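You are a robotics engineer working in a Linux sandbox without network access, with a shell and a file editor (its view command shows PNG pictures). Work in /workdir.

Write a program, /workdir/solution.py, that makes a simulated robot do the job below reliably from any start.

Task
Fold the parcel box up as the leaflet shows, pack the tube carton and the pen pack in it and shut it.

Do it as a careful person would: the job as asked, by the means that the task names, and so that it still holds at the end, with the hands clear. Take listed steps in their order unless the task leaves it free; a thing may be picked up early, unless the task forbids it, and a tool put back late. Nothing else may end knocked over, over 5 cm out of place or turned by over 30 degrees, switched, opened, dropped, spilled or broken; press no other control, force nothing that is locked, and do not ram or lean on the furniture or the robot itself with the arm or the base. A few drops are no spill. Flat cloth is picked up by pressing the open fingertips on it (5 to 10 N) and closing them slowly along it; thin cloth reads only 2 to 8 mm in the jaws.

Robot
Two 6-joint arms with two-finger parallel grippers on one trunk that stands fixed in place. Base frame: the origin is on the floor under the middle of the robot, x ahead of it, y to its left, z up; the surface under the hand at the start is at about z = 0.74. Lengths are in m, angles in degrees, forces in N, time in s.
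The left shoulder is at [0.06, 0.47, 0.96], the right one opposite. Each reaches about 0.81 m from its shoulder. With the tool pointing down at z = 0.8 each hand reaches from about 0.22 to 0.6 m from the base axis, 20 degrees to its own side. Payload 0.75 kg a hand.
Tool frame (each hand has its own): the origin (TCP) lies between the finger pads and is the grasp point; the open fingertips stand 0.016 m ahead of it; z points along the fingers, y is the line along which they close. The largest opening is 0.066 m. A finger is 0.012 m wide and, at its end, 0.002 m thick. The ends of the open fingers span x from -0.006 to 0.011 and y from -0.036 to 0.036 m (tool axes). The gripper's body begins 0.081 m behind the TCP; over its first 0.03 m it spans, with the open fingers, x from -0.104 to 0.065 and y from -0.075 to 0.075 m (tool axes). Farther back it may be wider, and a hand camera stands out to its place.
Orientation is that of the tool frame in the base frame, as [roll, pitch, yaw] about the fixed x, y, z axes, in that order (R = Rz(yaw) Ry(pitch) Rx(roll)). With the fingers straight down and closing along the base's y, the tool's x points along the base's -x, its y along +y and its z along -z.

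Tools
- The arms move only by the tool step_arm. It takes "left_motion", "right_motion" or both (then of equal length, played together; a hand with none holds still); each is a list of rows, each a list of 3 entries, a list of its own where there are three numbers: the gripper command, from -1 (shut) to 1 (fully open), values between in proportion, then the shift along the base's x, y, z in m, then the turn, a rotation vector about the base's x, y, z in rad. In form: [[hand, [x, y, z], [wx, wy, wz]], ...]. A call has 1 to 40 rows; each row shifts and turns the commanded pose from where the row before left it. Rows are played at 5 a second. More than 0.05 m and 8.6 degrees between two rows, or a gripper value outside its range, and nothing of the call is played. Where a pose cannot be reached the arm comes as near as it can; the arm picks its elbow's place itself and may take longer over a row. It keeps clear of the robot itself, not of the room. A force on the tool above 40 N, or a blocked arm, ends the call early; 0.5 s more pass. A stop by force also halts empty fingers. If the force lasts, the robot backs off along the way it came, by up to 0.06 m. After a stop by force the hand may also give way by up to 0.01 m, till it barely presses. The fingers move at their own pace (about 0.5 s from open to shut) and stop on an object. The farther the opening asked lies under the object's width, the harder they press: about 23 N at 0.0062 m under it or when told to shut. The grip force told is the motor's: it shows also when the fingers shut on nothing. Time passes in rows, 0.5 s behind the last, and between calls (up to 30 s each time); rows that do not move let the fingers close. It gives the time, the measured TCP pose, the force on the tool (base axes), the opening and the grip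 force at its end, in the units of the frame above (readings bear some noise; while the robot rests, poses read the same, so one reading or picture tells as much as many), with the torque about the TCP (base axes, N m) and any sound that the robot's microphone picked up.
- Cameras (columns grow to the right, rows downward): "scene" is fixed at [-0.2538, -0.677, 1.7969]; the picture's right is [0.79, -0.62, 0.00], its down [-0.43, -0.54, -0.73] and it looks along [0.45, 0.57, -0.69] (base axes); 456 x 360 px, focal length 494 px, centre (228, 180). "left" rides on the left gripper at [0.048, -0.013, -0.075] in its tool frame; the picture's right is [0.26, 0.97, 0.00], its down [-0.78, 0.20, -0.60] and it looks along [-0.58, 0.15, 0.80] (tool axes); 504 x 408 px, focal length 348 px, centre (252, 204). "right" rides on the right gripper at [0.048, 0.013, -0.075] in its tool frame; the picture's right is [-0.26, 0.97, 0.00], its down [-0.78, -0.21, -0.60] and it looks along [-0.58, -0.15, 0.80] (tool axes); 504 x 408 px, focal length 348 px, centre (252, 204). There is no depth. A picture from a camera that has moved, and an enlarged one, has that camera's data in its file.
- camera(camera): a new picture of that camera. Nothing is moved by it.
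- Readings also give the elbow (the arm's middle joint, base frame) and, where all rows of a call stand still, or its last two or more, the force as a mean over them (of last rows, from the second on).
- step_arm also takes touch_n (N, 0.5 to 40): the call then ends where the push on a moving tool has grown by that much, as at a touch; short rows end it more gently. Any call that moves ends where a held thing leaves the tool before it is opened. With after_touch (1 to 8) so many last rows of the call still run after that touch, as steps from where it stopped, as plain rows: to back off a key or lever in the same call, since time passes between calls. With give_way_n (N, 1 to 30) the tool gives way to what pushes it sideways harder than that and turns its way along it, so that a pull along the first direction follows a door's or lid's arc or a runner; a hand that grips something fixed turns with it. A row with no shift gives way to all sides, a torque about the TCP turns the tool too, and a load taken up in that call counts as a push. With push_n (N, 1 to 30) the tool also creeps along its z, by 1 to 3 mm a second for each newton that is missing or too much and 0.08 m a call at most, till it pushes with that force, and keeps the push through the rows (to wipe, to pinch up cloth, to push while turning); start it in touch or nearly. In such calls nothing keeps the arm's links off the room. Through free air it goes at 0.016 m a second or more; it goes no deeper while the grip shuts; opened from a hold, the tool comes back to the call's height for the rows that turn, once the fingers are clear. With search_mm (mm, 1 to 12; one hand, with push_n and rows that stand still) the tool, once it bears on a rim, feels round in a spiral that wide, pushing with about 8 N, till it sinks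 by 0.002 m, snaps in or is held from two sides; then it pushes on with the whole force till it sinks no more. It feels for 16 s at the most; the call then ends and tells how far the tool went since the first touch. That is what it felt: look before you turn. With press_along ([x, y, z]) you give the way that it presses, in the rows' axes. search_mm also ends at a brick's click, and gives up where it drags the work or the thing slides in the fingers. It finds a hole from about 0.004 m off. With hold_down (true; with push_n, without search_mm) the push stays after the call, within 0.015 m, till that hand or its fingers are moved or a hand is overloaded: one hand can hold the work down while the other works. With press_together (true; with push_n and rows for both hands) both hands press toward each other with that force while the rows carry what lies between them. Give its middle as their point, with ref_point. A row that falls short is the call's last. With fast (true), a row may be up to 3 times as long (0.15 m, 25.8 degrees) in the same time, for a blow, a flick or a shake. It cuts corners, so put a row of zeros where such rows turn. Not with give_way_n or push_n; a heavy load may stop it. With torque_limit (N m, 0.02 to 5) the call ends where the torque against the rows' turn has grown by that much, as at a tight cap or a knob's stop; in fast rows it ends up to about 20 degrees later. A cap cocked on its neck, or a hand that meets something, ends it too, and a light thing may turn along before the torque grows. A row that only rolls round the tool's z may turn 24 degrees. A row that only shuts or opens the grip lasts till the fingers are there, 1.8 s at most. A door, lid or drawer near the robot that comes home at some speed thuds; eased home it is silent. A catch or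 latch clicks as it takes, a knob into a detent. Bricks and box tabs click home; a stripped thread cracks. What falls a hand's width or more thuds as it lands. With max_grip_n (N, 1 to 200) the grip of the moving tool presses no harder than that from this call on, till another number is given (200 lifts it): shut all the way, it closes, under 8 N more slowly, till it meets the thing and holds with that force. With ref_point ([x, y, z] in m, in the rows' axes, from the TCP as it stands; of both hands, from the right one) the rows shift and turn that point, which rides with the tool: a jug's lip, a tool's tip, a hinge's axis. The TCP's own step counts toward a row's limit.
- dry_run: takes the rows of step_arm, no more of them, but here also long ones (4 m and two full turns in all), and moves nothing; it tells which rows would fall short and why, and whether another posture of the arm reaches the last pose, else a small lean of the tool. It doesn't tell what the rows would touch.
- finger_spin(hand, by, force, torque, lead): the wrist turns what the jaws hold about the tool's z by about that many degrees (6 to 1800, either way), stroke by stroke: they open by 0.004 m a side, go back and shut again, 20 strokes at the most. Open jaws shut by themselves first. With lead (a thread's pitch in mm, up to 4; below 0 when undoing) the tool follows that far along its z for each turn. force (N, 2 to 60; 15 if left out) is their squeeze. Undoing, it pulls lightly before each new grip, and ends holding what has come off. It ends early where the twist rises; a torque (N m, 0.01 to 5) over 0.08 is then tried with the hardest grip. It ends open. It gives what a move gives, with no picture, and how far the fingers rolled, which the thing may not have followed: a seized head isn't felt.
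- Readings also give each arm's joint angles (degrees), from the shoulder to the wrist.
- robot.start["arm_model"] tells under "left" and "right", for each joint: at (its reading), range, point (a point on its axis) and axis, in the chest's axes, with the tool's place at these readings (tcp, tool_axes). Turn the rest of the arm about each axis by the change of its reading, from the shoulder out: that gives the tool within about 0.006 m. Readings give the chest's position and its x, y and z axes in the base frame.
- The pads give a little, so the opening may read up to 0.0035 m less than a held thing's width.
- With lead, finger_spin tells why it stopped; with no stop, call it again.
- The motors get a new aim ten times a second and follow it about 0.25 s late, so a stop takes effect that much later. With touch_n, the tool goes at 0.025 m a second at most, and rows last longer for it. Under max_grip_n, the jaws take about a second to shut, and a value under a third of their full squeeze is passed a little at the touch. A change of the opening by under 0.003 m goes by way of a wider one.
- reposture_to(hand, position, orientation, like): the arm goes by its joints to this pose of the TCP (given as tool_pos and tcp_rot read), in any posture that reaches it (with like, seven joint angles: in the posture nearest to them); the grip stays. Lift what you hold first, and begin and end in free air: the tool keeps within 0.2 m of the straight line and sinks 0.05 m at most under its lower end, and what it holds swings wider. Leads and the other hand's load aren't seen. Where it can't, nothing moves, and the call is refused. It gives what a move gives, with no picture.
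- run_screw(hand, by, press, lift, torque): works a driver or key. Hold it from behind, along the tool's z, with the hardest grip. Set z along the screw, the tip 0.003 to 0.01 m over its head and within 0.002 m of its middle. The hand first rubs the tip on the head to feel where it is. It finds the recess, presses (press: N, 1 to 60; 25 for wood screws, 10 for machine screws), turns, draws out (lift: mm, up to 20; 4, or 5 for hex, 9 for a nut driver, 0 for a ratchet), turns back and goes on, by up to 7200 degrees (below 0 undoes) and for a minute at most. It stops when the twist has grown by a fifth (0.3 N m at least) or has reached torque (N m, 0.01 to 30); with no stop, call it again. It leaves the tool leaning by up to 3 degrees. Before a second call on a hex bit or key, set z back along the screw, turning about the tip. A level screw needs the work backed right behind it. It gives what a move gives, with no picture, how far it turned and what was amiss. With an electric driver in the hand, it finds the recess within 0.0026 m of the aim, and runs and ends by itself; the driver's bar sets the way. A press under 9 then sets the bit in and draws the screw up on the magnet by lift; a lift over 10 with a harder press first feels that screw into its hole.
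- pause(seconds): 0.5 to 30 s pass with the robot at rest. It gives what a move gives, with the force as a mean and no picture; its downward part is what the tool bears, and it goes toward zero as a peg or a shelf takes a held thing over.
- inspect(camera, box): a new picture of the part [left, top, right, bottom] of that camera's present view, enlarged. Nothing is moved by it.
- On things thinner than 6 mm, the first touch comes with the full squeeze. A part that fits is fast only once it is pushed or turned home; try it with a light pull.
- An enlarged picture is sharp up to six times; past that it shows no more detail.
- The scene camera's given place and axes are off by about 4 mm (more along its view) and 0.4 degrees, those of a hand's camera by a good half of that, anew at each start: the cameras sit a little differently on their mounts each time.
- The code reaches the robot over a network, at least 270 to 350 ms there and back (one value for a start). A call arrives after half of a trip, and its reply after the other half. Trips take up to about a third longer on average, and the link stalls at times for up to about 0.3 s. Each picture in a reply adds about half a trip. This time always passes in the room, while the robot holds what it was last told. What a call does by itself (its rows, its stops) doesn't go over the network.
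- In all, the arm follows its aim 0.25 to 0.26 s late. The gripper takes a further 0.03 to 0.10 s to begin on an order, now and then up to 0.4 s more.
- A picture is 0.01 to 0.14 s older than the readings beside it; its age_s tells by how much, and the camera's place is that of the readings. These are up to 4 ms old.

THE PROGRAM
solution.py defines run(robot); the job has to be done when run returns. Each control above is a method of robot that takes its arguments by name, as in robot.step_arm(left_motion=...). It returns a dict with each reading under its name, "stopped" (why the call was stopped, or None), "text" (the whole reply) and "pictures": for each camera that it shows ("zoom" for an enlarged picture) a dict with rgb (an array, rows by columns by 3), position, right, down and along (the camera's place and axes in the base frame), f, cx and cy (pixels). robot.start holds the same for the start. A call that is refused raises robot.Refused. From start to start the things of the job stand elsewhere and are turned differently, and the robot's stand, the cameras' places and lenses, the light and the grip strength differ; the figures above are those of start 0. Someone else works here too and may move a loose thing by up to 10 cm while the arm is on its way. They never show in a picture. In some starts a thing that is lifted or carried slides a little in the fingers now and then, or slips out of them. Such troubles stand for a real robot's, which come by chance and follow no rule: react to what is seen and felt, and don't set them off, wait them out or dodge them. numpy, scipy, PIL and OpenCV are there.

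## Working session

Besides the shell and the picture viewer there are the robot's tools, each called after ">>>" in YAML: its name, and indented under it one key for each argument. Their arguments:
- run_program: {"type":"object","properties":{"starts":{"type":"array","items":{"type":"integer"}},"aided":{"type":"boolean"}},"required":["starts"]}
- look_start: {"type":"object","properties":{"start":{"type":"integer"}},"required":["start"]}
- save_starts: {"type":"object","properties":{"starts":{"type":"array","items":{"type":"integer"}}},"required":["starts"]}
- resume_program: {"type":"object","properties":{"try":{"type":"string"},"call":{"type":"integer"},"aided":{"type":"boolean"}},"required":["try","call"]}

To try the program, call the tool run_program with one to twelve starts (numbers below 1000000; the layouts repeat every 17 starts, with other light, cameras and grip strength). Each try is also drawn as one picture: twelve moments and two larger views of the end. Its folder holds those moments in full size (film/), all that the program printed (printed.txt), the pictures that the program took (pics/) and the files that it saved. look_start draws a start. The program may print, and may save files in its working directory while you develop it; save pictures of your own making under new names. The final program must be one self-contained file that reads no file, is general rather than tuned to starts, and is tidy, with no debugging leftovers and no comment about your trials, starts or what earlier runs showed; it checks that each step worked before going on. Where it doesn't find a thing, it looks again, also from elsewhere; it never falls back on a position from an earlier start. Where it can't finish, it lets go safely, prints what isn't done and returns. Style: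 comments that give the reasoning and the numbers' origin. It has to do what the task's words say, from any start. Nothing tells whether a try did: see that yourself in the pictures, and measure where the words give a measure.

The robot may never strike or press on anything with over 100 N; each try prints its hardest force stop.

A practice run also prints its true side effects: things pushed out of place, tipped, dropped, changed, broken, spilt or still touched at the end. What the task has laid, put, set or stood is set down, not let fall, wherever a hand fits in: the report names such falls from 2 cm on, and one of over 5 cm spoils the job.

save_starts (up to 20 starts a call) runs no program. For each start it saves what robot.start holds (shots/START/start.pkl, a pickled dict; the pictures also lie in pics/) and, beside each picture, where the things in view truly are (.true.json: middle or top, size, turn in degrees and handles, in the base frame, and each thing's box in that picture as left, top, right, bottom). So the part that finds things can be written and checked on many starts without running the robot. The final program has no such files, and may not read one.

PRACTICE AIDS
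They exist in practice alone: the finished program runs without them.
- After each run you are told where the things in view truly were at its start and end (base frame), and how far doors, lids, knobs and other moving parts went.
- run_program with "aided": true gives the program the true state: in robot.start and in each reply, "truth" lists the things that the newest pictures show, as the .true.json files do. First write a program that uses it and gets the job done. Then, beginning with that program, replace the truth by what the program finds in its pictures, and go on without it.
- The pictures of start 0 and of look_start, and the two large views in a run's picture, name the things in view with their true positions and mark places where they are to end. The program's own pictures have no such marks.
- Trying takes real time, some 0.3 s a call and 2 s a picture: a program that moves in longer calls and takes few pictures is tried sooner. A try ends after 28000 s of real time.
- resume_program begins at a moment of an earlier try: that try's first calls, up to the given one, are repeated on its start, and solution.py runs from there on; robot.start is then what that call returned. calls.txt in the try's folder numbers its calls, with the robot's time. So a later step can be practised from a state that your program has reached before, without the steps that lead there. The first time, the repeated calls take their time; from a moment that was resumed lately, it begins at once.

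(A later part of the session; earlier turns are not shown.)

```bash
cd /workdir && cat src/sight.py src/calib.py
```

```text
# ---------------------------------------------------------------------------
# Seeing
# ---------------------------------------------------------------------------

CARD_TINT = 0.22    # (red - blue) / (red + blue) of the card; the table has 0
CARD_HUE = 0.6      # (green - blue) / (red - blue) of the card; yellow has 0.8, red 0


def sample(image, pixels):
    """The image's values at the pixels; nan outside it."""
    pixels = np.asarray(pixels, np.float32)
    values = cv2.remap(image, pixels.reshape(-1, pixels.shape[-2], 2), None, cv2.INTER_LINEAR, borderValue=math.nan)
    return values.reshape(pixels.shape[:-1] + image.shape[2:])


def camera_axes(picture):
    return Rotation.from_matrix(np.stack([picture[k] for k in ("right", "down", "along")], 1)).as_matrix()


def table_grey(views):
    """The table's colour in a camera's pictures: the commonest tint there that is nearly grey."""
    spots = grid(np.arange(0.3, 0.55, 0.005), np.arange(-0.5, 0.5, 0.005), [TABLE])
    rgb = np.vstack([sample(view.rgb * view.arm.grey * view.open[..., None], view.project(spots)) for view in views])
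    rgb = rgb[rgb.min(1) > 0]
    tint = np.log(rgb[:, 0] / rgb[:, 2])
    counts, bounds = np.histogram(tint, 25, (-0.25, 0.25))
    grey = np.median(rgb[np.abs(tint - bounds[counts.argmax()] - 0.01) < 0.03], 0)
    return grey / grey.mean()


def grid(xs, ys, zs):
    return np.stack(np.meshgrid(xs, ys, zs), -1).reshape(-1, 3)


class View:
    """A picture of a hand camera: where it was taken, what is card in it and what the hands hide."""

    def __init__(self, arm, picture):
        self.arm, self.q, self.picture = arm, arm.q.copy(), picture
        self.read_p, self.read_R = np.array(picture["position"]), camera_axes(picture)
        self.f, self.centre = picture["f"], np.array([picture["cx"], picture["cy"]]) - 0.5
        self.develop()

    def develop(self):
        rgb = cv2.GaussianBlur((self.picture["rgb"] / self.arm.grey).astype(np.float32), (0, 0), 0.7)
        # The exposure changes; table and card are about equally light and fill most of a picture.
        self.rgb = rgb / np.float32(np.percentile(rgb.mean(2), 75))
        red, green, blue = cv2.split(self.rgb)
        self.light = (red + green + blue) / 3
        self.tint = (red - blue) / np.maximum(red + blue, 1.1) / CARD_TINT
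        # The hands are black: under half as light as the table, and not tinted like shaded card.
        dark = ((self.light < 0.5) & (self.tint < 0.35)).astype(np.uint8)
        hidden = cv2.dilate(cv2.morphologyEx(dark, cv2.MORPH_OPEN, np.ones((7, 7), np.uint8)), np.ones((7, 7), np.uint8))
        self.open = np.where(hidden, np.nan, 1).astype(np.float32)
        self.card = (np.abs(self.tint - 1.1) < 0.7) & (np.abs(green - blue - CARD_HUE * (red - blue)) < 0.17 * (red - blue))
        self.tint *= self.open

    def pose(self, errors=None):
        """The camera's true position and axes, given the arm's six joint offsets and six mounting errors."""
        errors = np.r_[self.arm.offsets, self.arm.mount] if errors is None else errors
        p0, R0 = forward(self.arm.name, self.q)
        p1, R1 = forward(self.arm.name, self.q + errors[:6])
        R = R1 @ R0.T @ self.read_R
        return p1 + R1 @ R0.T @ (self.read_p - p0) + R @ errors[6:9], R @ turn(errors[9:])

    def project(self, points, pose=None):
        p, R = pose or self.pose()
        ahead = (points - p) @ R
        return self.centre + self.f * ahead[..., :2] / np.maximum(ahead[..., 2:], 0.005)

    def outline(self, faces, pose):
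        """Which pixels a body made of these polygons covers."""
        mask = np.zeros(self.light.shape, np.uint8)
        for face in faces:
            cv2.fillPoly(mask, [np.clip(self.project(face, pose) * 8, -4e4, 4e4).round().astype(np.int32)], 1, shift=3)
        return mask.astype(np.float32)


class Slab:
    """A flat prism: a panel of the box, or a pack. Lengths in mm."""

    def __init__(self, outline, heights, spacing=5.0):
        self.corners = np.array([np.c_[outline, np.zeros(len(outline)) + z] for z in heights])
        sides = np.roll(self.corners, -1, 1) - self.corners
        lengths = np.linalg.norm(sides[0], axis=1)
        # Samples along the edges of both faces, each a pair of points 1 mm apart.
        self.edges = np.stack([self.corners[:, i, None] + sides[:, i, None] * ((k + 0.5) / count + np.c_[[0, 1]] / length)
                               for i, length in enumerate(lengths)
                               for count in [int(length / spacing + 0.2)] for k in range(count)], 1)
        self.cut = np.zeros(self.edges.shape[1], bool)

    def depth_of(self, points):
        """How far points lie inside the outline."""
        outline = self.corners[0, :, :2].astype(np.float32)
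        return np.array([cv2.pointPolygonTest(outline, (float(u), float(v)), True) for u, v in points[:, :2]])


SLABS = {name: Slab(panel[3], (0, CARD)) for name, panel in PANELS.items()}
for _slab in SLABS.values():
    _slab.cut = np.all([other.depth_of(_slab.edges[0, :, 0]) < -0.3 for other in SLABS.values() if other is not _slab], 0)


class Body:
    """Slabs placed in the base frame, given as (slab, R, t): a slab's point X is at R X + t."""

    def __init__(self, parts):
        self.parts = parts
        # Indexed by the face (lower or upper), the sample, and its two points.
        self.edges = np.concatenate([slab.edges @ R.T + t for slab, R, t in parts], 1)
        self.cut = np.concatenate([slab.cut for slab, _, _ in parts])

    @classmethod
    def of(cls, box):
        origin, axes = box.at(0, 0, 0), box.axes / 1000
        return cls([(SLABS[name], axes @ R, origin + axes @ t) for name in PANELS for R, t in [box.frame(name)]])

    def faces(self):
        for slab, R, t in self.parts:
            low, high = slab.corners @ R.T + t
            yield from [low, high] + [np.array([low[i - 1], low[i], high[i], high[i - 1]]) for i in range(len(low))]


def find_edges(view, pose, body, feature, reach):
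    """Match the samples on a body's outline to where `feature` falls from 1 to 0 in the picture.

    Gives the samples' indices, their outward normals in the picture and where
    along these the edge lies (nan where none was found), in pixels.
    """
    pixels = view.project(body.edges, pose)
    at, way = pixels[:, :, 0], pixels[:, :, 1] - pixels[:, :, 0]
    normal = way[..., ::-1] * [1, -1] / (np.linalg.norm(way, axis=-1, keepdims=True) + 1e-9)
    mask = view.outline(body.faces(), pose)
    left, right = sample(mask, at + 1.5 * normal), sample(mask, at - 1.5 * normal)
    normal *= np.sign(right - left)[..., None]
    clear = np.isfinite(sample(feature, at + 3 * normal) + sample(feature, at - 3 * normal))
    outer = (np.abs(left - right) > 0.9) & clear & (sample(mask, at + 5 * normal) == 0)
    index = np.flatnonzero(outer.any(0))
    face = outer[:, index].argmax(0)
    normal = normal[face, index]
    # Where a dark cut edge is in sight, the card's colour ends halfway across it.
    lower, upper = body.edges[:, index, 0]
    which = np.array([face, np.where(body.cut[index], ((pose[0] - upper) * (upper - lower)).sum(1) > 0, face)]), index
    if not len(index):
        return which, normal, np.zeros(0)
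    at = at[which].mean(0)
    steps = np.arange(-reach - 2, reach + 2.1, 0.5)
    line = at[:, None] + normal[:, None] * steps[:, None]
    values = np.clip(sample(feature, line), -0.2, 1.2)
    fall = np.nan_to_num(values[:, :-6] - values[:, 6:])
    best = (np.minimum(fall, 0.6) + 0.2 * fall) * np.exp(-0.7 * (steps[3:-3] / reach) ** 2)
    rows, best = np.arange(len(index))[:, None], best.argmax(1)[:, None]
    near = np.clip(best + np.arange(-4, 5), 0, fall.shape[1] - 1)
    weights = np.maximum(fall[rows, near], 0) ** 3 + 1e-9
    found = (weights * steps[3:-3][near]).sum(1) / weights.sum(1)
    return which, normal, np.where(fall[rows, best][:, 0] > 0.35, (at * normal).sum(1) + found, np.nan)


class Fit:
    """Moves a model till its outline lies on the edges in the pictures.

    `model(x)` gives a Body and the camera pose for each view; x starts at zero
    and is held there by its standard deviations `spread`.
    """

    def __init__(self, views, features, model, spread, reaches=(24, 24, 16, 10, 6, 4, 3)):
        self.x, prior = np.zeros(len(spread)), np.diag(1 / np.square(spread))
        for reach in reaches:
            body, poses = model(self.x)
            matches = [find_edges(view, pose, body, feature, reach) for view, pose, feature in zip(views, poses, features)]

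            def misses(x):
                body, poses = model(x)
                points = body.edges[:, :, 0]
                return np.concatenate([(view.project(points[which].mean(0), pose) * normal).sum(1) - found
                                       for view, pose, (which, normal, found) in zip(views, poses, matches)])

            miss, start = misses(self.x), self.x
            slope = np.stack([misses(self.x + step) - miss for step in np.diag(spread) * 1e-3], 1) / spread * 1e3
            slope, first, scale = slope[~np.isnan(miss)], miss[~np.isnan(miss)], max(reach / 4, 0.8)
            for _ in range(8):
                left = first + slope @ (self.x - start)
                # Neighbouring samples err alike, so each counts as a ninth.
                weight = 1 / (1 + (left / scale) ** 2) ** 2 / (3 * scale) ** 2
                self.information = slope.T @ (slope * weight[:, None])
                self.x = self.x - np.linalg.solve(self.information + prior, slope.T @ (weight * left) + prior @ self.x)
        self.doubt = np.sqrt(np.diag(np.linalg.inv(self.information + prior)))
        self.matched = int((np.abs(left) < 1.5).sum())
        self.share = self.matched / max(len(miss), 1)


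def search(views, box, places):
    """Of the given (x, y, heading), those where the box covers card and has bare table round it, best first."""
    body, origin, axes = Body.of(box), box.at(0, 0, 0), box.axes
    spots = grid(np.arange(-120, 121, 24), np.arange(-300, 181, 24), [CARD / 2])
    inside = (np.vstack([spots[slab.depth_of(spots) > 0] @ R.T + t for slab, R, t in body.parts]) - origin) @ axes
    shadow = np.zeros((200, 200), np.uint8)       # the footprint, at 5 mm a pixel
    for face in body.faces():
        cv2.fillPoly(shadow, [(((face - origin) @ axes)[:, :2] * 200 + 100).astype(np.int32)], 1)
    rim = max(cv2.findContours(cv2.dilate(shadow, np.ones((7, 7), np.uint8)), cv2.RETR_EXTERNAL, cv2.CHAIN_APPROX_NONE)[0], key=len)[::4, 0]
    points = np.vstack([inside, np.c_[(rim - 100) / 200, np.zeros(len(rim))]]).astype(np.float32)
    weights = np.r_[np.full(len(inside), 1 / len(inside)), np.full(len(rim), -1 / len(rim))]
    maps = [cv2.blur(np.nan_to_num((2 * view.card - 1).astype(np.float32) * view.open), (9, 9)) for view in views]
    scores = np.zeros(len(places))
    for heading in np.unique(places[:, 2]):
        rows = places[:, 2] == heading
        there = (points @ Box(0, 0, heading).axes.T)[None] + np.c_[places[rows, :2], np.full(rows.sum(), TABLE)][:, None]
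        for view, image in zip(views, maps):
            scores[rows] += np.nan_to_num(sample(image, view.project(there))) @ weights
    return places[np.argsort(-scores)]


def from_above(view, xs, ys, height):
    """The picture laid on a level plane `height` above the table: rows along x, columns along y."""
    spots = np.stack(np.meshgrid(xs, ys, [TABLE + height], indexing="ij"), -1)[:, :, 0]
    pixels = view.project(spots)
    return sample(view.rgb, pixels), sample(view.open, pixels)


def lines_across(views, xs, ys):
    """For each x, how strongly the colour changes there all along y: high at the table's edge."""
    changes = []
    for view in views:
        rgb = from_above(view, xs, ys, 0)[0]
        changes.append(np.abs(np.roll(rgb, 2, 0) - np.roll(rgb, -2, 0)).sum(2))
    changes = np.hstack(changes)
    changes[[0, 1, -2, -1]] = np.nan
    return np.array([np.median(row[np.isfinite(row)]) if np.isfinite(row).sum() > 40 else 0 for row in changes])


class Pack:
    """A thing to be packed: its size in mm, its print, and where it was seen last.

    The print is a list of rectangles (x0, x1, y0, y1) with their colour relative to the table's.
    """

    def __init__(self, name, size, colour, patches):
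        self.name, self.size = name, np.array(size) / 1000
        self.patches = [((-size[0] / 2, size[0] / 2, -size[1] / 2, size[1] / 2), colour)] + patches
        self.centre, self.yaw = None, None

    def painted(self, yaw, step):
        """The pack from above on bare table, at `step` metres a pixel."""
        half = round((np.linalg.norm(self.size[:2]) / 2 + 0.004) / step)
        across = np.arange(-half, half + 1) * step * 1000
        x = across[:, None] * math.cos(yaw) + across * math.sin(yaw)
        y = across * math.cos(yaw) - across[:, None] * math.sin(yaw)
        image = np.full(x.shape + (3,), 0.9, np.float32)
        for (x0, x1, y0, y1), colour in self.patches:
            depth = np.minimum(np.minimum(x - x0, x1 - x), np.minimum(y - y0, y1 - y))
            image += np.clip(depth / max(step * 1000, 1.5) + 0.5, 0, 1)[..., None] * (colour - image)
        return image

    def match(self, views, centre, reach, yaws, step, floor):
        """The best match of the print within `reach` (x, y) of `centre`: its score up to 1, place and yaw."""
        rim = len(self.painted(0, step)) // 2
        xs, ys = (middle + step * np.arange(-n - rim, n + rim + 1) for middle, n in zip(centre, (np.array(reach) / step).astype(int)))
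        layers = [from_above(view, xs, ys, floor + self.size[2]) for view in views]
        seen = sum(np.nan_to_num(clear) for _, clear in layers)
        image = (sum(np.nan_to_num(rgb * clear[..., None]) for rgb, clear in layers) + 0.009) / (seen[..., None] + 0.01)
        # Shadows and glare change the lightness, so the hues count twice as much.
        weigh = np.float32(np.eye(3) - 1 / 6)
        best = (-1, centre, 0)
        for yaw in yaws:
            scores = cv2.matchTemplate(image @ weigh, self.painted(yaw, step) @ weigh, cv2.TM_CCOEFF_NORMED)
            i, j = np.unravel_index(scores.argmax(), scores.shape)
            best = max(best, (scores[i, j], np.array([xs[i + rim], ys[j + rim]]), yaw), key=lambda each: each[0])
        return best

    def find(self, views, centre, reach, floor=0.0):
        """Look for the pack in the pictures, and note where it lies if it is there."""
        _, centre, yaw = self.match(views, centre, reach, np.radians(np.arange(0, 360, 8)), 0.003, floor)
        self.score, centre, yaw = self.match(views, centre, (0.008, 0.008), yaw + np.radians(np.arange(-8, 9)), 0.0008, floor)
        if self.score > 0.5:
            self.centre, self.yaw = centre, yaw
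        return self.score > 0.5


def packs():
    """The tube carton and the pen pack, with their prints as the cameras show them."""
    yellow, red, blue = (1.3, 1.2, 0.2), (1.2, 0.3, 0.28), (0.3, 0.38, 1.05)
    return [Pack("tube carton", (85, 55, 19), (1.3, 1.3, 1.3),
                 [((-35.5, -13.5, -22, -8), yellow), ((-11, 11, -22, -8), red), ((13.5, 35.5, -22, -8), blue)]),
            Pack("pen pack", (142, 40, 18), red,
                 [((17, 64, 6.5, 13), (0.3, 0.25, 0.25)), ((17, 64, -3.2, 3.2), yellow), ((17, 64, -13, -6.5), (0.55, 0.6, 1.2))])]

# The last 22 mm of a finger as the hand cameras show it: its outline in the tool's x and -z,
# and how far its inner and its outer face lie from the pad's plane there, in mm.
FINGER = Slab([(-1.55, -16), (8.15, -16), (14.15, 14), (-12.1, 14)], ([0, 0, 3, 3], [2.45, 2.45, 15.9, 15.9]), 0.7)
FINGER.edges = FINGER.edges[:, FINGER.edges[0, :, 0, 1] < 6]
FINGER.cut = FINGER.cut[:FINGER.edges.shape[1]]
OPEN_FINGERS = Body([(FINGER, np.array([[1, 0, 0], [0, 0, s], [0, -1, 0]]) / 1000, np.array([0, s * WIDEST / 2, 0])) for s in (1, -1)])
OFFSET_SPREAD = np.radians([0.8, 0.5, 0.5, 1.5, 1.5, 3])     # how far the joints read wrong


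class Eyes:
    """The hand cameras, and how the arms that carry them read wrong."""

    def __init__(self, rig):
        self.rig, self.sightings, self.mounts = rig, [], {}

    def views(self, *arms):
        return [View(arm, self.rig.picture(arm.name)) for arm in arms or self.rig.arms.values()]

    def vantage(self, arm, aim, lean, camera, distance):
        """A waypoint from which the camera has `aim` in the free upper part of its picture.

        `lean` (degrees) and `camera` are given ahead and toward the arm's own side.
        """
        own = np.array([1, np.sign(SHOULDER[arm.name][1]), 1])
        R = tool_axes(-own * np.r_[np.tan(np.radians(lean)), 1], own * np.r_[camera, 0])
        ray = R @ arm.camera_R @ unit([0, -0.33, 1])
        return Way(aim - ray * distance + R @ ([0, 0, TIP] - arm.camera_p), R, WIDEST)

    def check_mount(self, arm, views):
        """How the camera sits on its mount, from where the open fingers are in its pictures."""
        views = [view for view in views if view.arm is arm]
        spread = np.array([0.0015, 0.0015, 0.0027] + [0.0026] * 3)

        def model(x):
            return OPEN_FINGERS, [(arm.camera_p + arm.camera_R @ x[:3], arm.camera_R @ turn(x[3:]))] * len(views)

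        fit = Fit(views, [(0.9 - view.light) / 0.55 for view in views], model, spread, (20, 20, 14, 10, 5, 3))
        # The finger's shape is good to 0.3 mm, however many pictures show it.
        doubt = np.linalg.inv(fit.information + np.diag(spread ** -2)) + np.diag([0.0003 ** 2] * 3 + [0] * 3)
        self.mounts[arm] = fit.x, np.linalg.cholesky(np.linalg.inv(doubt)).T
        arm.mount = fit.x

    def sight(self, view, box, spread):
        """Where a camera stood relative to the flat blank, from the blank's outline in its picture."""
        (p, R), body = view.pose(), Body.of(box)
        fit = Fit([view], [view.tint], lambda x: (body, [(p + x[:3], turn(x[3:]) @ R)]),
                  np.repeat(spread, 3), (30, 30, 20, 20, 12, 8, 5, 3, 3))
        # The play in the joints leaves about 0.4 mm and 0.1 degrees that no offset explains.
        doubt = np.linalg.inv(fit.information + np.eye(6)) + np.diag(np.repeat([0.0004, 0.002], 3) ** 2)
        fit.view, fit.box, fit.pose = view, box.copy(), (p + fit.x[:3], turn(fit.x[3:]) @ R)
        fit.weight = np.linalg.cholesky(np.linalg.inv(doubt)).T
        return fit

    def calibrate(self, box):
        """Solve for the arms' errors and the blank's place that explain all sightings best."""
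        arms = list(self.rig.arms.values())

        def misses(x):
            out = [(x[24:] - box.place) / 0.1]
            for arm, errors in zip(arms, x[:24].reshape(2, 12)):
                mount, weight = self.mounts[arm]
                out += [errors[:6] / OFFSET_SPREAD, weight @ (errors[6:] - mount)]
            for fit in self.sightings:
                p, R = fit.view.pose(x[12 * arms.index(fit.view.arm):][:12])
                back = rot_z(fit.box.place[2] - x[26])
                p = back @ (p - np.r_[x[24:26], 0]) + np.r_[fit.box.place[:2], 0]
                out.append(fit.weight @ np.r_[p - fit.pose[0], turn_vector(back @ R @ fit.pose[1].T)])
            return np.concatenate(out)

        start = np.concatenate([np.r_[arm.offsets, arm.mount] for arm in arms] + [box.place])
        result = least_squares(misses, start, loss="soft_l1", f_scale=2, x_scale=0.01)
        for arm, errors in zip(arms, result.x[:24].reshape(2, 12)):
            arm.correct(errors[:6], errors[6:])
        box.place = result.x[24:]
        return np.linalg.norm(result.fun[27:].reshape(-1, 6), axis=1)

    def find_blank(self, views):
        """The flat blank, from survey pictures. Its two ends are much alike, so both ways round are tried."""
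        places = search(views, Box(0, 0, 1), grid(np.arange(0.2, 0.6, 0.02), np.arange(-0.36, 0.37, 0.02), np.radians(np.arange(-175, 180, 10))))
        tries = []
        for place in places[0], places[np.cos(places[:, 2] - places[0, 2]) < 0][0]:
            steps = np.linspace(-0.03, 0.03, 9)
            box = Box(*search(views, Box(*place), place + grid(steps, steps, 8 * steps))[0])
            fits = [fit for fit in (self.sight(view, box, (0.02, 0.06)) for view in views) if fit.matched > 40 and fit.share > 0.7]
            tries.append((sum(fit.matched for fit in fits), box, fits))
        _, box, self.sightings = max(tries, key=lambda each: each[0])
        return box

    def survey(self, x, y, *arms):
        """Pictures from high up of the table round (x, y) on the left and (x, -y) on the right."""
        arms = arms or self.rig.arms.values()
        self.rig.travel({arm: self.vantage(arm, np.array([x, math.copysign(y, SHOULDER[arm.name][1]), TABLE]), (15, 0), (-1, 0), 0.42)
                         for arm in arms}, 0.2, within=1)
        return self.views(*arms)

    def start_up(self):
        """Find the blank and calibrate both arms on it. Gives the blank and the survey's pictures."""
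        arms = self.rig.arms.values()
        views = []
        for x, ys in (0.3, (0.4, 0.16)), (0.4, (0.3, 0.14)):
            for y in ys:
                views += self.survey(x, y)
            for arm in arms:
                arm.grey = table_grey([view for view in views if view.arm is arm])
            for view in views:
                view.develop()
            box = self.find_blank(views)
            if self.sightings:
                break
        else:
            raise Trouble("the flat blank is not in sight")
        for arm in arms:
            self.check_mount(arm, views)
        self.calibrate(box)
        # Leans and rolls like those of the work, so that each joint's offset shows.
        for lean, camera, distance, reach in (((20, 10), (-1, 0), 0.24, 190), ((0, 0), (0, 1), 0.2, 160), ((-20, 0), (0, 1), 0.2, 160),
                                              ((0, 45), (0, 1), 0.33, 160), ((20, 30), (1, 1), 0.33, 160),
                                              ((0, 45), (0, -1), 0.26, 160), ((0, 45), (-1, 0), 0.22, 200)):
            plans = {}
            for arm in arms:
                aim = box.at(0, np.sign(SHOULDER[arm.name][1]) * box.flip * reach - 65, 0)
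                way = self.vantage(arm, aim, lean, camera, distance)
                way.point[0] = np.clip(way.point[0], 0.27, 0.47)    # between the robot's platform and the leaflet
                if inverse(arm.name, way.point - TIP * way.R[:, 2], way.R) is not None:
                    plans[arm] = way
            if plans:
                self.rig.travel(plans, 0.1, within=1)
                fits = [self.sight(view, box, (0.008, 0.025)) for view in self.views(*plans)]
                self.sightings += [fit for fit in fits if fit.matched > 25 and fit.share > 0.7]
                misses = self.calibrate(box)
        print("calibration", len(misses), np.round(misses, 1), [np.degrees(arm.offsets).round(1) for arm in arms])
        return box, views

    def fit_box(self, views, box, doubts, spread=(0.006, 0.006, 0.035)):
        """Fit the box's place, and the angles that have `doubts` (degrees), to the pictures."""
        poses = [view.pose() for view in views]

        def moved(x):
            other = box.copy()
            other.place = box.place + x[:3]
            other.angle.update({name: box.angle[name] + change for name, change in zip(doubts, x[3:])})
            return other

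        fit = Fit(views, [view.tint for view in views], lambda x: (Body.of(moved(x)), poses), np.r_[spread, list(doubts.values())])
        fit.box = moved(fit.x)
        return fit
```

```bash
cd /workdir && cat src/job.py src/dev.py src/x1.py dev/off.py dev/t.py dev/rp.py dev/mont.py dev/z.py
```

```text
# ---------------------------------------------------------------------------
# The job
# ---------------------------------------------------------------------------

GRASP = 0.005       # height of the fingertips above a pack's underside
ASIDE = 0.385       # the blank and the low leaning hands need the table up to this |y|


class Job(Folder):
    def __init__(self, rig):
        super().__init__(rig, None)
        self.eyes, self.packs = Eyes(rig), packs()

    def look(self, tag, *arms, **doubts):
        raise NotImplementedError

    def seek(self, pack):
        """Look for a pack that is not where it was."""
        for x, y in (0.3, 0.4), (0.3, 0.16), (0.42, 0.45), (0.42, 0.25):
            if pack.find(self.eyes.survey(x, y), (0.42, 0), (0.24, 0.62)):
                return
        raise Trouble(f"the {pack.name} is not in sight")

    def pick(self, pack):
        """Grip a pack across its width, after a last look at it from close by. Gives the arm."""
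        rig = self.rig
        for _ in range(5):
            arm = rig.arms["left" if pack.centre[1] > 0 else "right"]

            def over(height, back=0.0):
                along = np.array([math.cos(pack.yaw), math.sin(pack.yaw), 0])
                along *= np.sign(along[:2] @ (SHOULDER[arm.name][:2] - pack.centre))
                return Way(np.r_[pack.centre, TABLE + height] + back * along, tool_axes(-UP, along), WIDEST)

            rig.travel({arm: over(0.085, 0.03)}, 0.1, within=0.004)
            expected, yaw = pack.centre, pack.yaw
            if not pack.find(self.eyes.views(arm), expected, (0.04, 0.04)):
                self.seek(pack)
                continue
            print("pick", pack.name, round(pack.score, 2), (pack.centre - expected) * 1e3)
            if np.linalg.norm(pack.centre - expected) > 0.02 or math.cos(pack.yaw - yaw) < cos(15):
                continue
            rig.travel({arm: over(0.032)}, 0.032)
            rig.move({arm: [over(GRASP), Way(opening=0, rows=1), Way(rows=4)]}, 0.007)
            if abs(arm.width - pack.size[1]) < 0.005:
                return arm
            rig.move({arm: [Way(opening=WIDEST, rows=1), Way(rows=3), over(0.05)]}, 0.01)
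        raise Trouble(f"the {pack.name} could not be gripped")

    def carry(self, arm, pack, point, R, height, spare):
        """Set the held pack down at `point`, opening the jaws by `spare`. False if it slipped out."""
        rig = self.rig
        rig.travel({arm: Way(np.r_[point[:2], TABLE + min(height, 0.062)], R)}, height, within=0.002)
        held = arm.width > pack.size[1] - 0.006
        print("carry", pack.name, arm.width, rig.reply["text"][-100:])
        if held:
            rig.move({arm: [Way(point + GRASP * UP), Way(rows=1), Way(opening=min(pack.size[1] + spare, WIDEST), rows=1), Way(rows=3)]}, 0.007)
            pack.centre, pack.yaw = point[:2], math.atan2(R[1, 0], R[0, 0])
        rig.move({arm: Way(np.r_[point[:2], TABLE + 0.075])}, 0.012)
        return held

    def set_aside(self, pack):
        """Lay a pack out of the way of the folding, if it is not."""
        for _ in range(4):
            half = pack.size[:2] @ np.abs([math.sin(pack.yaw), math.cos(pack.yaw)]) / 2
            if abs(pack.centre[1]) - half > ASIDE - 0.005:
                return
            arm = self.pick(pack)
            place = np.array([0.39, math.copysign(ASIDE + pack.size[1] / 2 + 0.005, pack.centre[1]), TABLE])
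            if not self.carry(arm, pack, place, DOWN, 0.02, 0.02):
                self.seek(pack)
        raise Trouble(f"the {pack.name} could not be laid aside")

    def pack(self, pack):
        """Lay a pack across the box: at the back if the lid's hand brings it, else at the front."""
        box = self.box
        for _ in range(4):
            arm = self.pick(pack)
            half, from_front = 500 * pack.size[1], arm is self.hand(1)
            place = box.at(0, 46.5 - half if from_front else half - 61, CARD)
            if self.carry(arm, pack, place, box.hand(0, 0, (-1, 0)), 0.07 if from_front else 0.195, 0.005):
                return
            self.seek(pack)
        raise Trouble(f"the {pack.name} could not be packed")

    def bring(self, x, y):
        """Drag the open blank till it lies square to the robot at (x, y), y mirrored if need be."""
        goal = np.array([x, y * self.box.flip, math.pi / 2 * self.box.flip])
        for _ in range(3):
            if (np.abs(self.box.place - goal) < [0.012, 0.02, 0.08]).all():
                return
            self.drag(*goal)
            self.look("dragged")

    def prepare(self):
        self.box, views = self.eyes.start_up()
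        xs = np.arange(0.12, 0.36, 0.0025)
        self.edge = xs[lines_across(views, xs, np.arange(-0.45, 0.45, 0.005)).argmax()]
        print("edge", self.edge, self.box.place)
        for pack in self.packs:
            if not pack.find(views, (0.42, 0), (0.24, 0.62)):
                self.seek(pack)

    def steps(self):
        yield self.prepare
        yield lambda: [self.set_aside(pack) for pack in self.packs]
        yield lambda: self.look("flat")
        yield lambda: self.bring(max(0.36, self.edge + 0.14), 0.04)
        yield lambda: (self.fold_side(-1), self.look("near side"))
        yield lambda: self.bring(max(0.36, self.edge + 0.09), 0.035)
        yield lambda: (self.fold_side(1), self.look("far side"))
        yield lambda: (self.fold_ears(1), self.look("front ears"))
        yield lambda: (self.fold_ears(-1), self.look("back ears"))
        yield lambda: (self.bend_front(), self.look("propped", self.hand(-1)))
        yield lambda: (self.curl_front(), self.hold(self.hand(-1), 0, -15), self.look("hook", self.hand(1)))
        yield lambda: (self.lift_hook(), self.lock_front(), self.look("locked"))
        flip = self.box.flip
        yield lambda: (self.slide(0.39, 0.16 * flip, math.pi / 2 * flip), self.bend_back(), self.look("back bent"))
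        yield lambda: (self.fold_tuck("near wing", -1), self.look("near wing"))
        yield lambda: (self.fold_tuck("far wing", 1), self.look("far wing"))
        yield lambda: (self.fold_tuck("flap", 0), self.look("flap"))
        yield lambda: (self.slide(0.39, 0.04 * flip, math.pi / 2 * flip), self.let_go(), self.look("slid"))
        yield lambda: (self.raise_back(), self.look("back up"))
        yield lambda: [self.pack(pack) for pack in sorted(self.packs, key=lambda pack: pack.centre[1] * flip)]
        yield lambda: self.look("packed")
        yield lambda: (self.shut(), self.look("shut"))

    def let_go(self):
        self.rig.move({self.hand(1): [Way(opening=0.04, rows=1), Way(rows=2), Way(self.box.at(0, 78, 75))]}, 0.012)
import pickle,builtins,traceback
NOTES=[]
def print(*a): NOTES.append(' '.join(map(str,a)))
np.set_printoptions(precision=1,suppress=True,linewidth=200)
HIDE=set(); LOG=[]; KNOWN={}
SH_={'near side':'NS','far side':'FS','near front ear':'NFE','far front ear':'FFE','near back ear':'NBE','far back ear':'FBE','front':'FW','top':'WT','inner':'IW','back':'BW','lid':'LID','near wing':'NW','far wing':'FaW','flap':'FL'}
def truth_box(reply,box=None):
    T={t['name']:t for t in reply.get('truth') or []}
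    if 'parcel box' in T:
        t=T['parcel box']; place=[*t['centre'][:2],math.radians(t['yaw']-90)]
        if box is None: box=Box(*place)
        box.place=np.array(place)
    far,near=('left','right') if box.flip>0 else ('right','left')
    M={'front wall':'front','wall top':'top','inner wall':'inner','back wall':'back','lid':'lid','lid flap':'flap'}
    for a,b in((far,'far'),(near,'near')): M.update({a+' side':b+' side',a+' front ear':b+' front ear',a+' back ear':b+' back ear',a+' lid wing':b+' wing'})
    for k,n in M.items():
        if 'parcel box '+k in T: box.angle[n]=T['parcel box '+k]['now']
    return box
def state(box): return ' '.join(f"{SH_[n]}={a:.0f}" for n,a in box.angle.items() if not abs(a)<=1.5 and SH_[n] not in HIDE)+f" @{box.place[0]:.3f},{box.place[1]:.3f},{math.degrees(box.place[2]):.0f}"
class Spy:
    def __init__(s,robot): s.robot=robot; s.start=robot.start; s.Refused=robot.Refused; s.last=robot.start; s.n=0; s.tag=''; s.rig=None
    def __getattr__(s,k):
        f=getattr(s.robot,k)
        def g(**kw):
            r=f(**kw); s.n+=1
            if 'time' in r and 'left_tool_pos' in r: s.last=r
            e=dict(call=k,n=s.n,tag=s.tag,read={a:b for a,b in s.last.items() if a not in('pictures','truth')},truth=r.get('truth'),text=r['text'][:600])
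            if getattr(s,'rig',None): e['cmd']={a.name:(a.sent_p.copy(),a.sent_R.copy(),a.drag.copy(),a.push.copy()) for a in s.rig.arms.values()}
            if k in('camera','inspect'): e.update(cam=kw['camera'],pic=list(r['pictures'].values())[0])
            if 'click' in r['text'] or 'thud' in r['text'] or 'crack' in r['text']:
                i=max(r['text'].find(w) for w in('click','thud','crack')); print('SOUND',s.n,r['text'][max(0,i-40):i+40].replace('\n',' '))
            if r.get('stopped'): print('STOPPED',s.n,r['stopped'][:90])
            for t in r.get('truth') or []: KNOWN[t['name']]=t
            LOG.append(e); return r
        return g
def save(): pickle.dump(LOG,open('log.pkl','wb')); open('notes.txt','w').write('\n'.join(NOTES)+'\n')
def snap(job,tag='',w=130):
    p=job.rig.robot.start['pictures'].get('scene') if job.rig.robot.start.get('pictures') else None
    if p is None or p['f']>900: p=getattr(job,'scene0',None) or job.rig.picture('scene')
    job.scene0=p
    d=job.box.at(0,-30,40)-np.array(p['position']); z=d@p['along']; u=p['cx']+p['f']*(d@p['right'])/z; v=p['cy']+p['f']*(d@p['down'])/z
    job.rig.robot.tag=tag; job.rig.picture('scene',[u-w/2,v-w*.395,u+w/2,v+w*.395])
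def tell(job,tag,*arms):
    if getattr(job,'quiet',0): return
    b=job.box.copy(); b.angle={n:(np.nan if a>1.5 else 0) for n,a in b.angle.items()}; b=truth_box(job.rig.reply,b)
    print(job.rig.robot.n,tag,state(b),*[f"{a.name[0]} {b.local(a.tip())} F{a.force@b.axes} w{a.width*1e3:.1f}" for a in arms])

class DevJob(Job):
    shift=None
    def tell(s,tag,*a): tell(s,tag,*a)
    def snap(s,tag): pass
    def stations(s,arms,k):
        b=s.box; plans={}
        for a in arms:
            end=1 if a is s.hand(1) else -1
            if k==0: w=s.eyes.vantage(a,b.at(-20,(70 if end>0 else -170),0),(15,0),(-1,0),.4)
            else: w=s.eyes.vantage(a,b.at(-30*end,(60 if end>0 else -150),0),(0,0),(0,1),.4)
            plans[a]=w
        return plans
    def look(s,tag,*arms):
        rig=s.rig; V=[]; rig.robot.tag=tag; arms=arms or list(rig.arms.values())
        for k in (0,1) if len(arms)==2 and tag not in('dragged','flat') else (0,):
            rig.travel(s.stations(arms,k),.2,within=1)
            V+=s.eyes.views(*rig.arms.values())
        rig.picture('scene'); rig.pause(.5); rig.robot.tag=''
        t=truth_box({'truth':list(KNOWN.values())},s.box.copy())
        if s.shift is None: s.shift=s.box.place-t.place; s.shift[2]=0
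        t.place=t.place+s.shift; t.place[2]=(t.place[2]+np.pi)%(2*np.pi)-np.pi
        LOG.append(dict(call='look',tag=tag,truth=None,guess=(s.box.place.copy(),dict(s.box.angle)),true=(t.place.copy(),dict(t.angle)),cal={n:(a.offsets,a.mount,a.grey) for n,a in rig.arms.items()}))
        f=s.eyes.fit_box(V,t,{n:2 for n,a in t.angle.items() if abs(a)>1},(.001,.001,.006))
        print(f"== {rig.robot.n} t={rig.reply['time']:.0f} {tag}",state(t),'drift',(t.place-s.box.place)*[1e3,1e3,57.3],'fit',f.x[:3]*[1e3,1e3,57.3],f.matched,round(f.share,2))
        s.box.place=f.box.place; s.box.angle.update(t.angle)
def run(robot):
    spy=Spy(robot); rig=Rig(spy); spy.rig=rig; J=DevJob(rig)
    try:
        for step in J.steps(): step()
    except Exception: print(traceback.format_exc())
    finally: save(); builtins.print(NOTES[-1][-200:])
"""offline reach / clearance check: python3 dev/off.py x y headingdeg 'code using J' files..."""
import sys,numpy as np
from scipy.spatial import cKDTree
def load(files):
    G={}; exec(''.join(open(f'/workdir/src/{f}.py').read() for f in files),G); return G
def boxpts(x0,x1,y0,y1,b0,b1,d=7):
    g=lambda a,b:np.linspace(a,b,max(2,int((b-a)/d)+1))
    P=np.stack(np.meshgrid(g(x0,x1),g(y0,y1),g(b0,b1),indexing='ij'),-1).reshape(-1,3)
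    return P[(P==[x0,y0,b0]).any(1)|(P==[x1,y1,b1]).any(1)]
FIN=np.array([(x*min(5+b*.305,27),y,b) for b in np.arange(0,93,4.) for x in(-1,-.5,0,.5,1) for y in(max(0,(b-8)*.11),min(2+b*.445,26))])
def body(name):
    c=-13 if name=='left' else 13
    return np.vstack([boxpts(-37,20,-77,77,92,120),boxpts(43,66,c-20,c+20,87,110),boxpts(-110,-60,-22,22,115,160),boxpts(-60,43,-22,22,120,150),boxpts(-30,30,-30,30,150,230)])
BODY={n:body(n) for n in('left','right')}
def cloud(arm):
    w=max(arm.opening,0)*500; F=np.vstack([FIN+[0,w,0],(FIN+[0,w,0])*[1,-1,1]]); P=np.vstack([F,BODY[arm.name]])
    return arm.aim_p+((P*[1,1,-1]+[0,0,16])/1e3)@arm.aim_R.T,P[:,2]
def make(G,x,y,h,angles=None,verbose=True,cls='Folder'):
    import cv2
    from scipy.spatial.transform import Rotation
    start={}
    for n in('left','right'):
        p=G['PARK'][n];R=G['DOWN'];q=G['inverse'](n,p,R); q=q*[-1,1,1,-1,1,-1] if n=='left' else q
        start.update({n+'_tool_pos':p,n+'_tcp_rot':Rotation.from_matrix(R).as_euler('xyz',degrees=True),n+'_joint angles':np.degrees(np.insert(q,2,0)),n+'_ft_force':[0,0,0],n+'_grip_width':.066})
    class Rb: pass
    rb=Rb();rb.start=start; rig=G['Rig'](rb); box=G['Box'](x,y,np.radians(h)); box.angle.update(angles or {})
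    J=G[cls](rig,box); S=dict(gap=999,low=999,t=0,pan={},reach=0,qm=999); J.S=S
    def panels():
        out={}
        for n,(_,_,_,o) in G['PANELS'].items():
            R,t=box.frame(n); out[n]=(R,t,np.array(o,np.float32))
        return out
    def move(plans,step=0.03,**kw):
        tr={}
        for arm,ways in plans.items():
            tr[arm]=[]; old=arm.row
            def row(p,R,o,f,arm=arm,old=old): r=old(p,R,o,f); tr[arm].append((p,R,o)); return r
            arm.row=row
            try: arm.rows([ways] if isinstance(ways,G['Way']) else ways,step)
            finally: del arm.row
        n=max(map(len,tr.values())); S['t']+=n*.2+.85*((n+39)//40)
        if verbose:
          PN=panels()
          for i in range(n):
            for arm in tr:
                arm.aim_p,arm.aim_R,arm.opening=tr[arm][min(i,len(tr[arm])-1)]
                q=G['inverse'](arm.name,arm.aim_p,arm.aim_R); S['qm']=min(S['qm'],np.degrees(np.minimum(q-G['JOINT_RANGE'][:,0],G['JOINT_RANGE'][:,1]-q).min()))
                S['q4']=min(S.get('q4',999),np.degrees(q[4]))
                S['reach']=max(S['reach'],np.linalg.norm(arm.aim_p-arm.aim_R[:,2]*G['WRIST_TO_TCP']-G['SHOULDER'][arm.name]))
            C=[cloud(a) for a in rig.arms.values()]
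            S['gap']=min(S['gap'],cKDTree(C[0][0]).query(C[1][0])[0].min()*1e3)
            for (P,b),nm in zip(C,'LR'):
                S['low']=min(S['low'],(P[b>60,2].min()-.74)*1e3)
                L=box.local(P); S['plat']=min(S.get('plat',999),np.hypot(np.maximum(P[:,0]-.18,0),np.maximum(P[:,2]-.83,0)).min()*1e3)
                for k,(R,t,o) in PN.items():
                    if abs(R[2,2]-1)<1e-6 and abs(t[2])<1e-6: continue
                    X=(L-t)@R; lo,hi=o.min(0),o.max(0)
                    d=np.linalg.norm(np.c_[np.maximum(0,np.maximum(lo-X[:,:2],X[:,:2]-hi)),np.maximum(0,abs(X[:,2]-1.3)-1.3)],axis=1)
                    j=d.argmin()
                    if d[j]<6 and d[j]<=S['pan'].get(nm+' '+k,(99,))[0]: S['pan'][nm+' '+k]=(round(d[j]),int(b[j]))
        for arm in tr: arm.p,arm.R,arm.width=arm.aim_p,arm.aim_R,max(arm.opening,0.002)
    rig.move=move; rig.settle=rig.insist=lambda *a,**k:None; rig.pause=lambda t:S.update(t=S['t']+t)
    def tell(tag,*a):
        if verbose and not tag.startswith('lift'):
            print(f"{tag:16s} t={S['t']:.0f} gap={S['gap']:.0f} low={S['low']:.0f} reach={S['reach']:.3f} qm={S['qm']:.0f} q4={S.pop('q4',999):.0f} plat={S.pop('plat',999):.0f}",S['pan']); S.update(gap=999,low=999,pan={},reach=0,qm=999)
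    J.tell=tell; J.look=lambda *a,**k:None; J.snap=lambda *a,**k:None
    return J
import sys; sys.path.insert(0,'/workdir/dev')
from off import *
import pickle
G=load(['core','box','sight','calib','fold','job','dev','x1']); G['print']=lambda *a:None
st=pickle.load(open('/workdir/shots/1/start.pkl','rb'))
Job=G['DevJob']; G['Mk']=lambda rig,box:Job(rig)
for x,y,h,edge in eval(sys.argv[1]):
    holder={}
    def Mk(rig,box): j=Job(rig); j.box=box; return j
    G['Mk']=Mk; J=make(G,x,y,np.float64(h),cls='Mk'); rig=J.rig; J.edge=edge; show=J.tell; J.tell=lambda *a:None
    for n,a in rig.arms.items():
        r=G['Arm'](n,st); a.camera_p,a.camera_R=r.camera_p,r.camera_R
    rig.reply={'text':'click'}; J.eyes.views=lambda *a:None
    def look(tag,*arms):
        show(tag+'<')
        for k in (0,1) if not arms else (0,): rig.travel(J.stations(arms or list(rig.arms.values()),k),.2)
        if len(sys.argv)>2: show('   look')
    J.look=look
    for p,c,yw in zip(J.packs,((.35,.33),(.44,-.35)),(-1.1,.8)):
        p.centre=np.array(c); p.yaw=yw; p.score=1; p.find=lambda *a:True
    def pick(pack,old=J.pick):
        mv=rig.move
        def m(plans,*a):
            mv(plans,*a)
            for arm in plans:
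                if arm.opening==0: arm.width=pack.size[1]
        rig.move=m; return old(pack)
    J.pick=pick
    print(x,y,h,edge)
    for step in list(J.steps())[1:]:
        try: step()
        except G['Trouble'] as e: print('TROUBLE',e)
"""replay helpers: load src files and a run's log"""
import sys,pickle,glob,numpy as np,time
sys.path.insert(0,'/workdir/dev')
from mont import mont
def load(files,G=None):
    G={} if G is None else G
    exec(compile(''.join(open(f'/workdir/src/{f}.py').read() for f in files),'src','exec'),G); return G
def getlog(run,k): return pickle.load(open(glob.glob(f'/workdir/runs/{run:03d}_start{k}')[0]+'/log.pkl','rb'))
class Rb: pass
def mkrig(G,k,start=None):
    rb=Rb(); rb.start=start or pickle.load(open(f'/workdir/shots/{k}/start.pkl','rb')); return G['Rig'](rb)
def view_of(G,rig,e):
    a=rig.arms[e['cam']]; a.read(e['read']); v=G['View'](a,e['pic']); v.pic=e['pic']; v.e=e; return v
def known(L):
    K={}
    for e in L:
        for t in e['truth'] or []: K[t['name']]=t
    return K
def overlay(G,v,body,pose=None,feature=None,im=None,reach=4):
    import cv2
    pose=pose or v.pose(); im=v.pic['rgb'].copy() if im is None else im
    w,n,f=G['find_edges'](v,pose,body,v.tint if feature is None else feature,reach)
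    q=v.project(body.edges[:,:,0][w].mean(0),pose); m=(q*n).sum(1)-f
    for p,d in zip(q,m): cv2.circle(im,(int(round(p[0])),int(round(p[1]))),1,(0,200,0) if abs(d)<1.5 else (255,0,255),-1)
    return im
def calibrated(G,k,run=63):
    L=getlog(run,k); rig=mkrig(G,k); C,pl=pickle.load(open('/workdir/cal63.pkl','rb'))[k]
    for n,a in rig.arms.items(): a.offsets,a.mount,a.grey=C[n]
    return L,rig,[view_of(G,rig,e) for e in L if 'pic' in e],pl
import sys,pickle,numpy as np
from PIL import Image,ImageDraw
def mont(ims,out,cols=3,scale=1,labels=None):
    w=max(i.shape[1] for i in ims);h=max(i.shape[0] for i in ims)
    W=Image.new('RGB',(w*cols,h*((len(ims)+cols-1)//cols)))
    for k,i in enumerate(ims):
        I=Image.fromarray(np.ascontiguousarray(i))
        if labels: ImageDraw.Draw(I).text((3,3),str(labels[k]),fill=(255,0,255))
        W.paste(I,((k%cols)*w,(k//cols)*h))
    if scale!=1: W=W.resize((int(W.width*scale),int(W.height*scale)),Image.LANCZOS)
    W.save(out)
if __name__=='__main__':
    import glob
    d=sorted(glob.glob(f'/workdir/runs/{int(sys.argv[1]):03d}_*'))[0]
    L=pickle.load(open(d+'/log.pkl','rb'))
    L=[e for e in L if 'pic' in e]
    idx=eval(sys.argv[2]) if len(sys.argv)>2 else range(len(L))
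    mont([L[i]['pic']['rgb'] for i in idx],'/workdir/m.png',int(sys.argv[3]) if len(sys.argv)>3 else 3,float(sys.argv[4]) if len(sys.argv)>4 else 1,[f"{i} {L[i]['tag']}" for i in idx])
import sys,pickle,glob
sys.path.insert(0,'/workdir/dev');from mont import mont
L=pickle.load(open(sorted(glob.glob(f'/workdir/runs/{int(sys.argv[1]):03d}_*'))[int(sys.argv[5]) if len(sys.argv)>5 else 0]+'/log.pkl','rb'))
L=[e for e in L if e['call']=='inspect']; L=eval('L'+(sys.argv[2] if len(sys.argv)>2 else ''))
mont([e['pic']['rgb'] for e in L],'/workdir/m.png',int(sys.argv[3]) if len(sys.argv)>3 else 3,float(sys.argv[4]) if len(sys.argv)>4 else .8,[e['tag'] for e in L])
```

```bash
cd /workdir && time python3 dev/t.py "[(.37,.096,57,.175)]" 1
```

```text
0.37 0.096 57 0.175
flat<            t=33 gap=601 low=69 reach=0.399 qm=38 q4=31 plat=93 {}
   look          t=46 gap=49 low=164 reach=0.598 qm=8 q4=50 plat=174 {}
dragged<         t=57 gap=124 low=70 reach=0.493 qm=25 q4=51 plat=114 {}
   look          t=67 gap=18 low=122 reach=0.583 qm=11 q4=61 plat=127 {}
near side<       t=149 gap=18 low=24 reach=0.529 qm=14 q4=23 plat=0 {'L near front ear': (0, 0), 'L near side': (0, 0)}
   look          t=160 gap=1 low=62 reach=0.583 qm=11 q4=32 plat=71 {}
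far side<        t=242 gap=21 low=24 reach=0.583 qm=7 q4=24 plat=84 {'L far front ear': (0, 0), 'L far side': (0, 0)}
   look          t=254 gap=8 low=62 reach=0.583 qm=11 q4=26 plat=85 {}
front ears<      t=305 gap=21 low=29 reach=0.516 qm=21 q4=27 plat=21 {'L near front ear': (0, 0), 'L far front ear': (0, 0)}
   look          t=315 gap=21 low=66 reach=0.583 qm=11 q4=29 plat=115 {}
back ears<       t=367 gap=25 low=29 reach=0.573 qm=10 q4=30 plat=22 {'R near back ear': (0, 0), 'R near side': (4, 24), 'R far back ear': (0, 0), 'R far side': (4, 24)}
   look          t=376 gap=43 low=66 reach=0.583 qm=11 q4=31 plat=115 {}
propped<         t=392 gap=32 low=25 reach=0.508 qm=25 q4=43 plat=20 {'R near side': (0, 0)}
   look          t=400 gap=120 low=25 reach=0.573 qm=13 q4=52 plat=58 {}
hook<            t=428 gap=12 low=24 reach=0.572 qm=4 q4=27 plat=79 {'R far back ear': (5, 99)}
   look          t=433 gap=155 low=24 reach=0.583 qm=11 q4=41 plat=114 {}
locked<          t=483 gap=16 low=13 reach=0.575 qm=16 q4=27 plat=114 {'L inner': (0, 4), 'L front': (0, 0), 'L top': (0, 32)}
   look          t=492 gap=30 low=113 reach=0.583 qm=11 q4=33 plat=132 {}
back bent<       t=527 gap=115 low=26 reach=0.501 qm=30 q4=39 plat=116 {'L top': (0, 24), 'L inner': (0, 4), 'L front': (0, 4)}
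TROUBLE the right hand cannot reach [0.4 0.  1.1]
near wing<       t=560 gap=15 low=19 reach=0.528 qm=17 q4=28 plat=10 {'R near wing': (5, 32)}
TROUBLE the right hand cannot reach [0.4 0.  1.1]
far wing<        t=595 gap=12 low=19 reach=0.552 qm=12 q4=35 plat=75 {'R far wing': (5, 32)}
TROUBLE the right hand cannot reach [0.4 0.  1.1]
flap<            t=620 gap=28 low=25 reach=0.552 qm=15 q4=37 plat=144 {}
TROUBLE the right hand cannot reach [0.4 0.  1.1]
slid<            t=631 gap=99 low=88 reach=0.538 qm=21 q4=42 plat=146 {'L front': (0, 4), 'L top': (0, 24), 'L inner': (0, 4)}
   look          t=640 gap=46 low=164 reach=0.601 qm=3 q4=58 plat=174 {}
back up<         t=673 gap=75 low=27 reach=0.521 qm=26 q4=32 plat=42 {'L top': (3, 44), 'L inner': (4, 44), 'L near front ear': (6, 52), 'L near side': (0, 0), 'R lid': (0, 16), 'R flap': (0, 32)}
   look          t=685 gap=41 low=132 reach=0.601 qm=3 q4=40 plat=90 {}
TROUBLE the right hand cannot reach [ 0.4 -0.   1. ]
packed<          t=695 gap=149 low=69 reach=0.520 qm=33 q4=33 plat=140 {}
   look          t=705 gap=46 low=97 reach=0.601 qm=3 q4=38 plat=147 {}
shut<            t=772 gap=29 low=42 reach=0.522 qm=26 q4=32 plat=42 {'L top': (3, 44), 'L inner': (4, 44), 'L near front ear': (6, 52), 'L near side': (0, 0), 'R lid': (0, 20), 'L flap': (0, 12), 'L lid': (0, 0), 'R back': (0, 0)}
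   look          t=781 gap=35 low=91 reach=0.601 qm=3 q4=37 plat=151 {}
real	0m17.873s
user	0m17.612s
sys	0m0.174s
```

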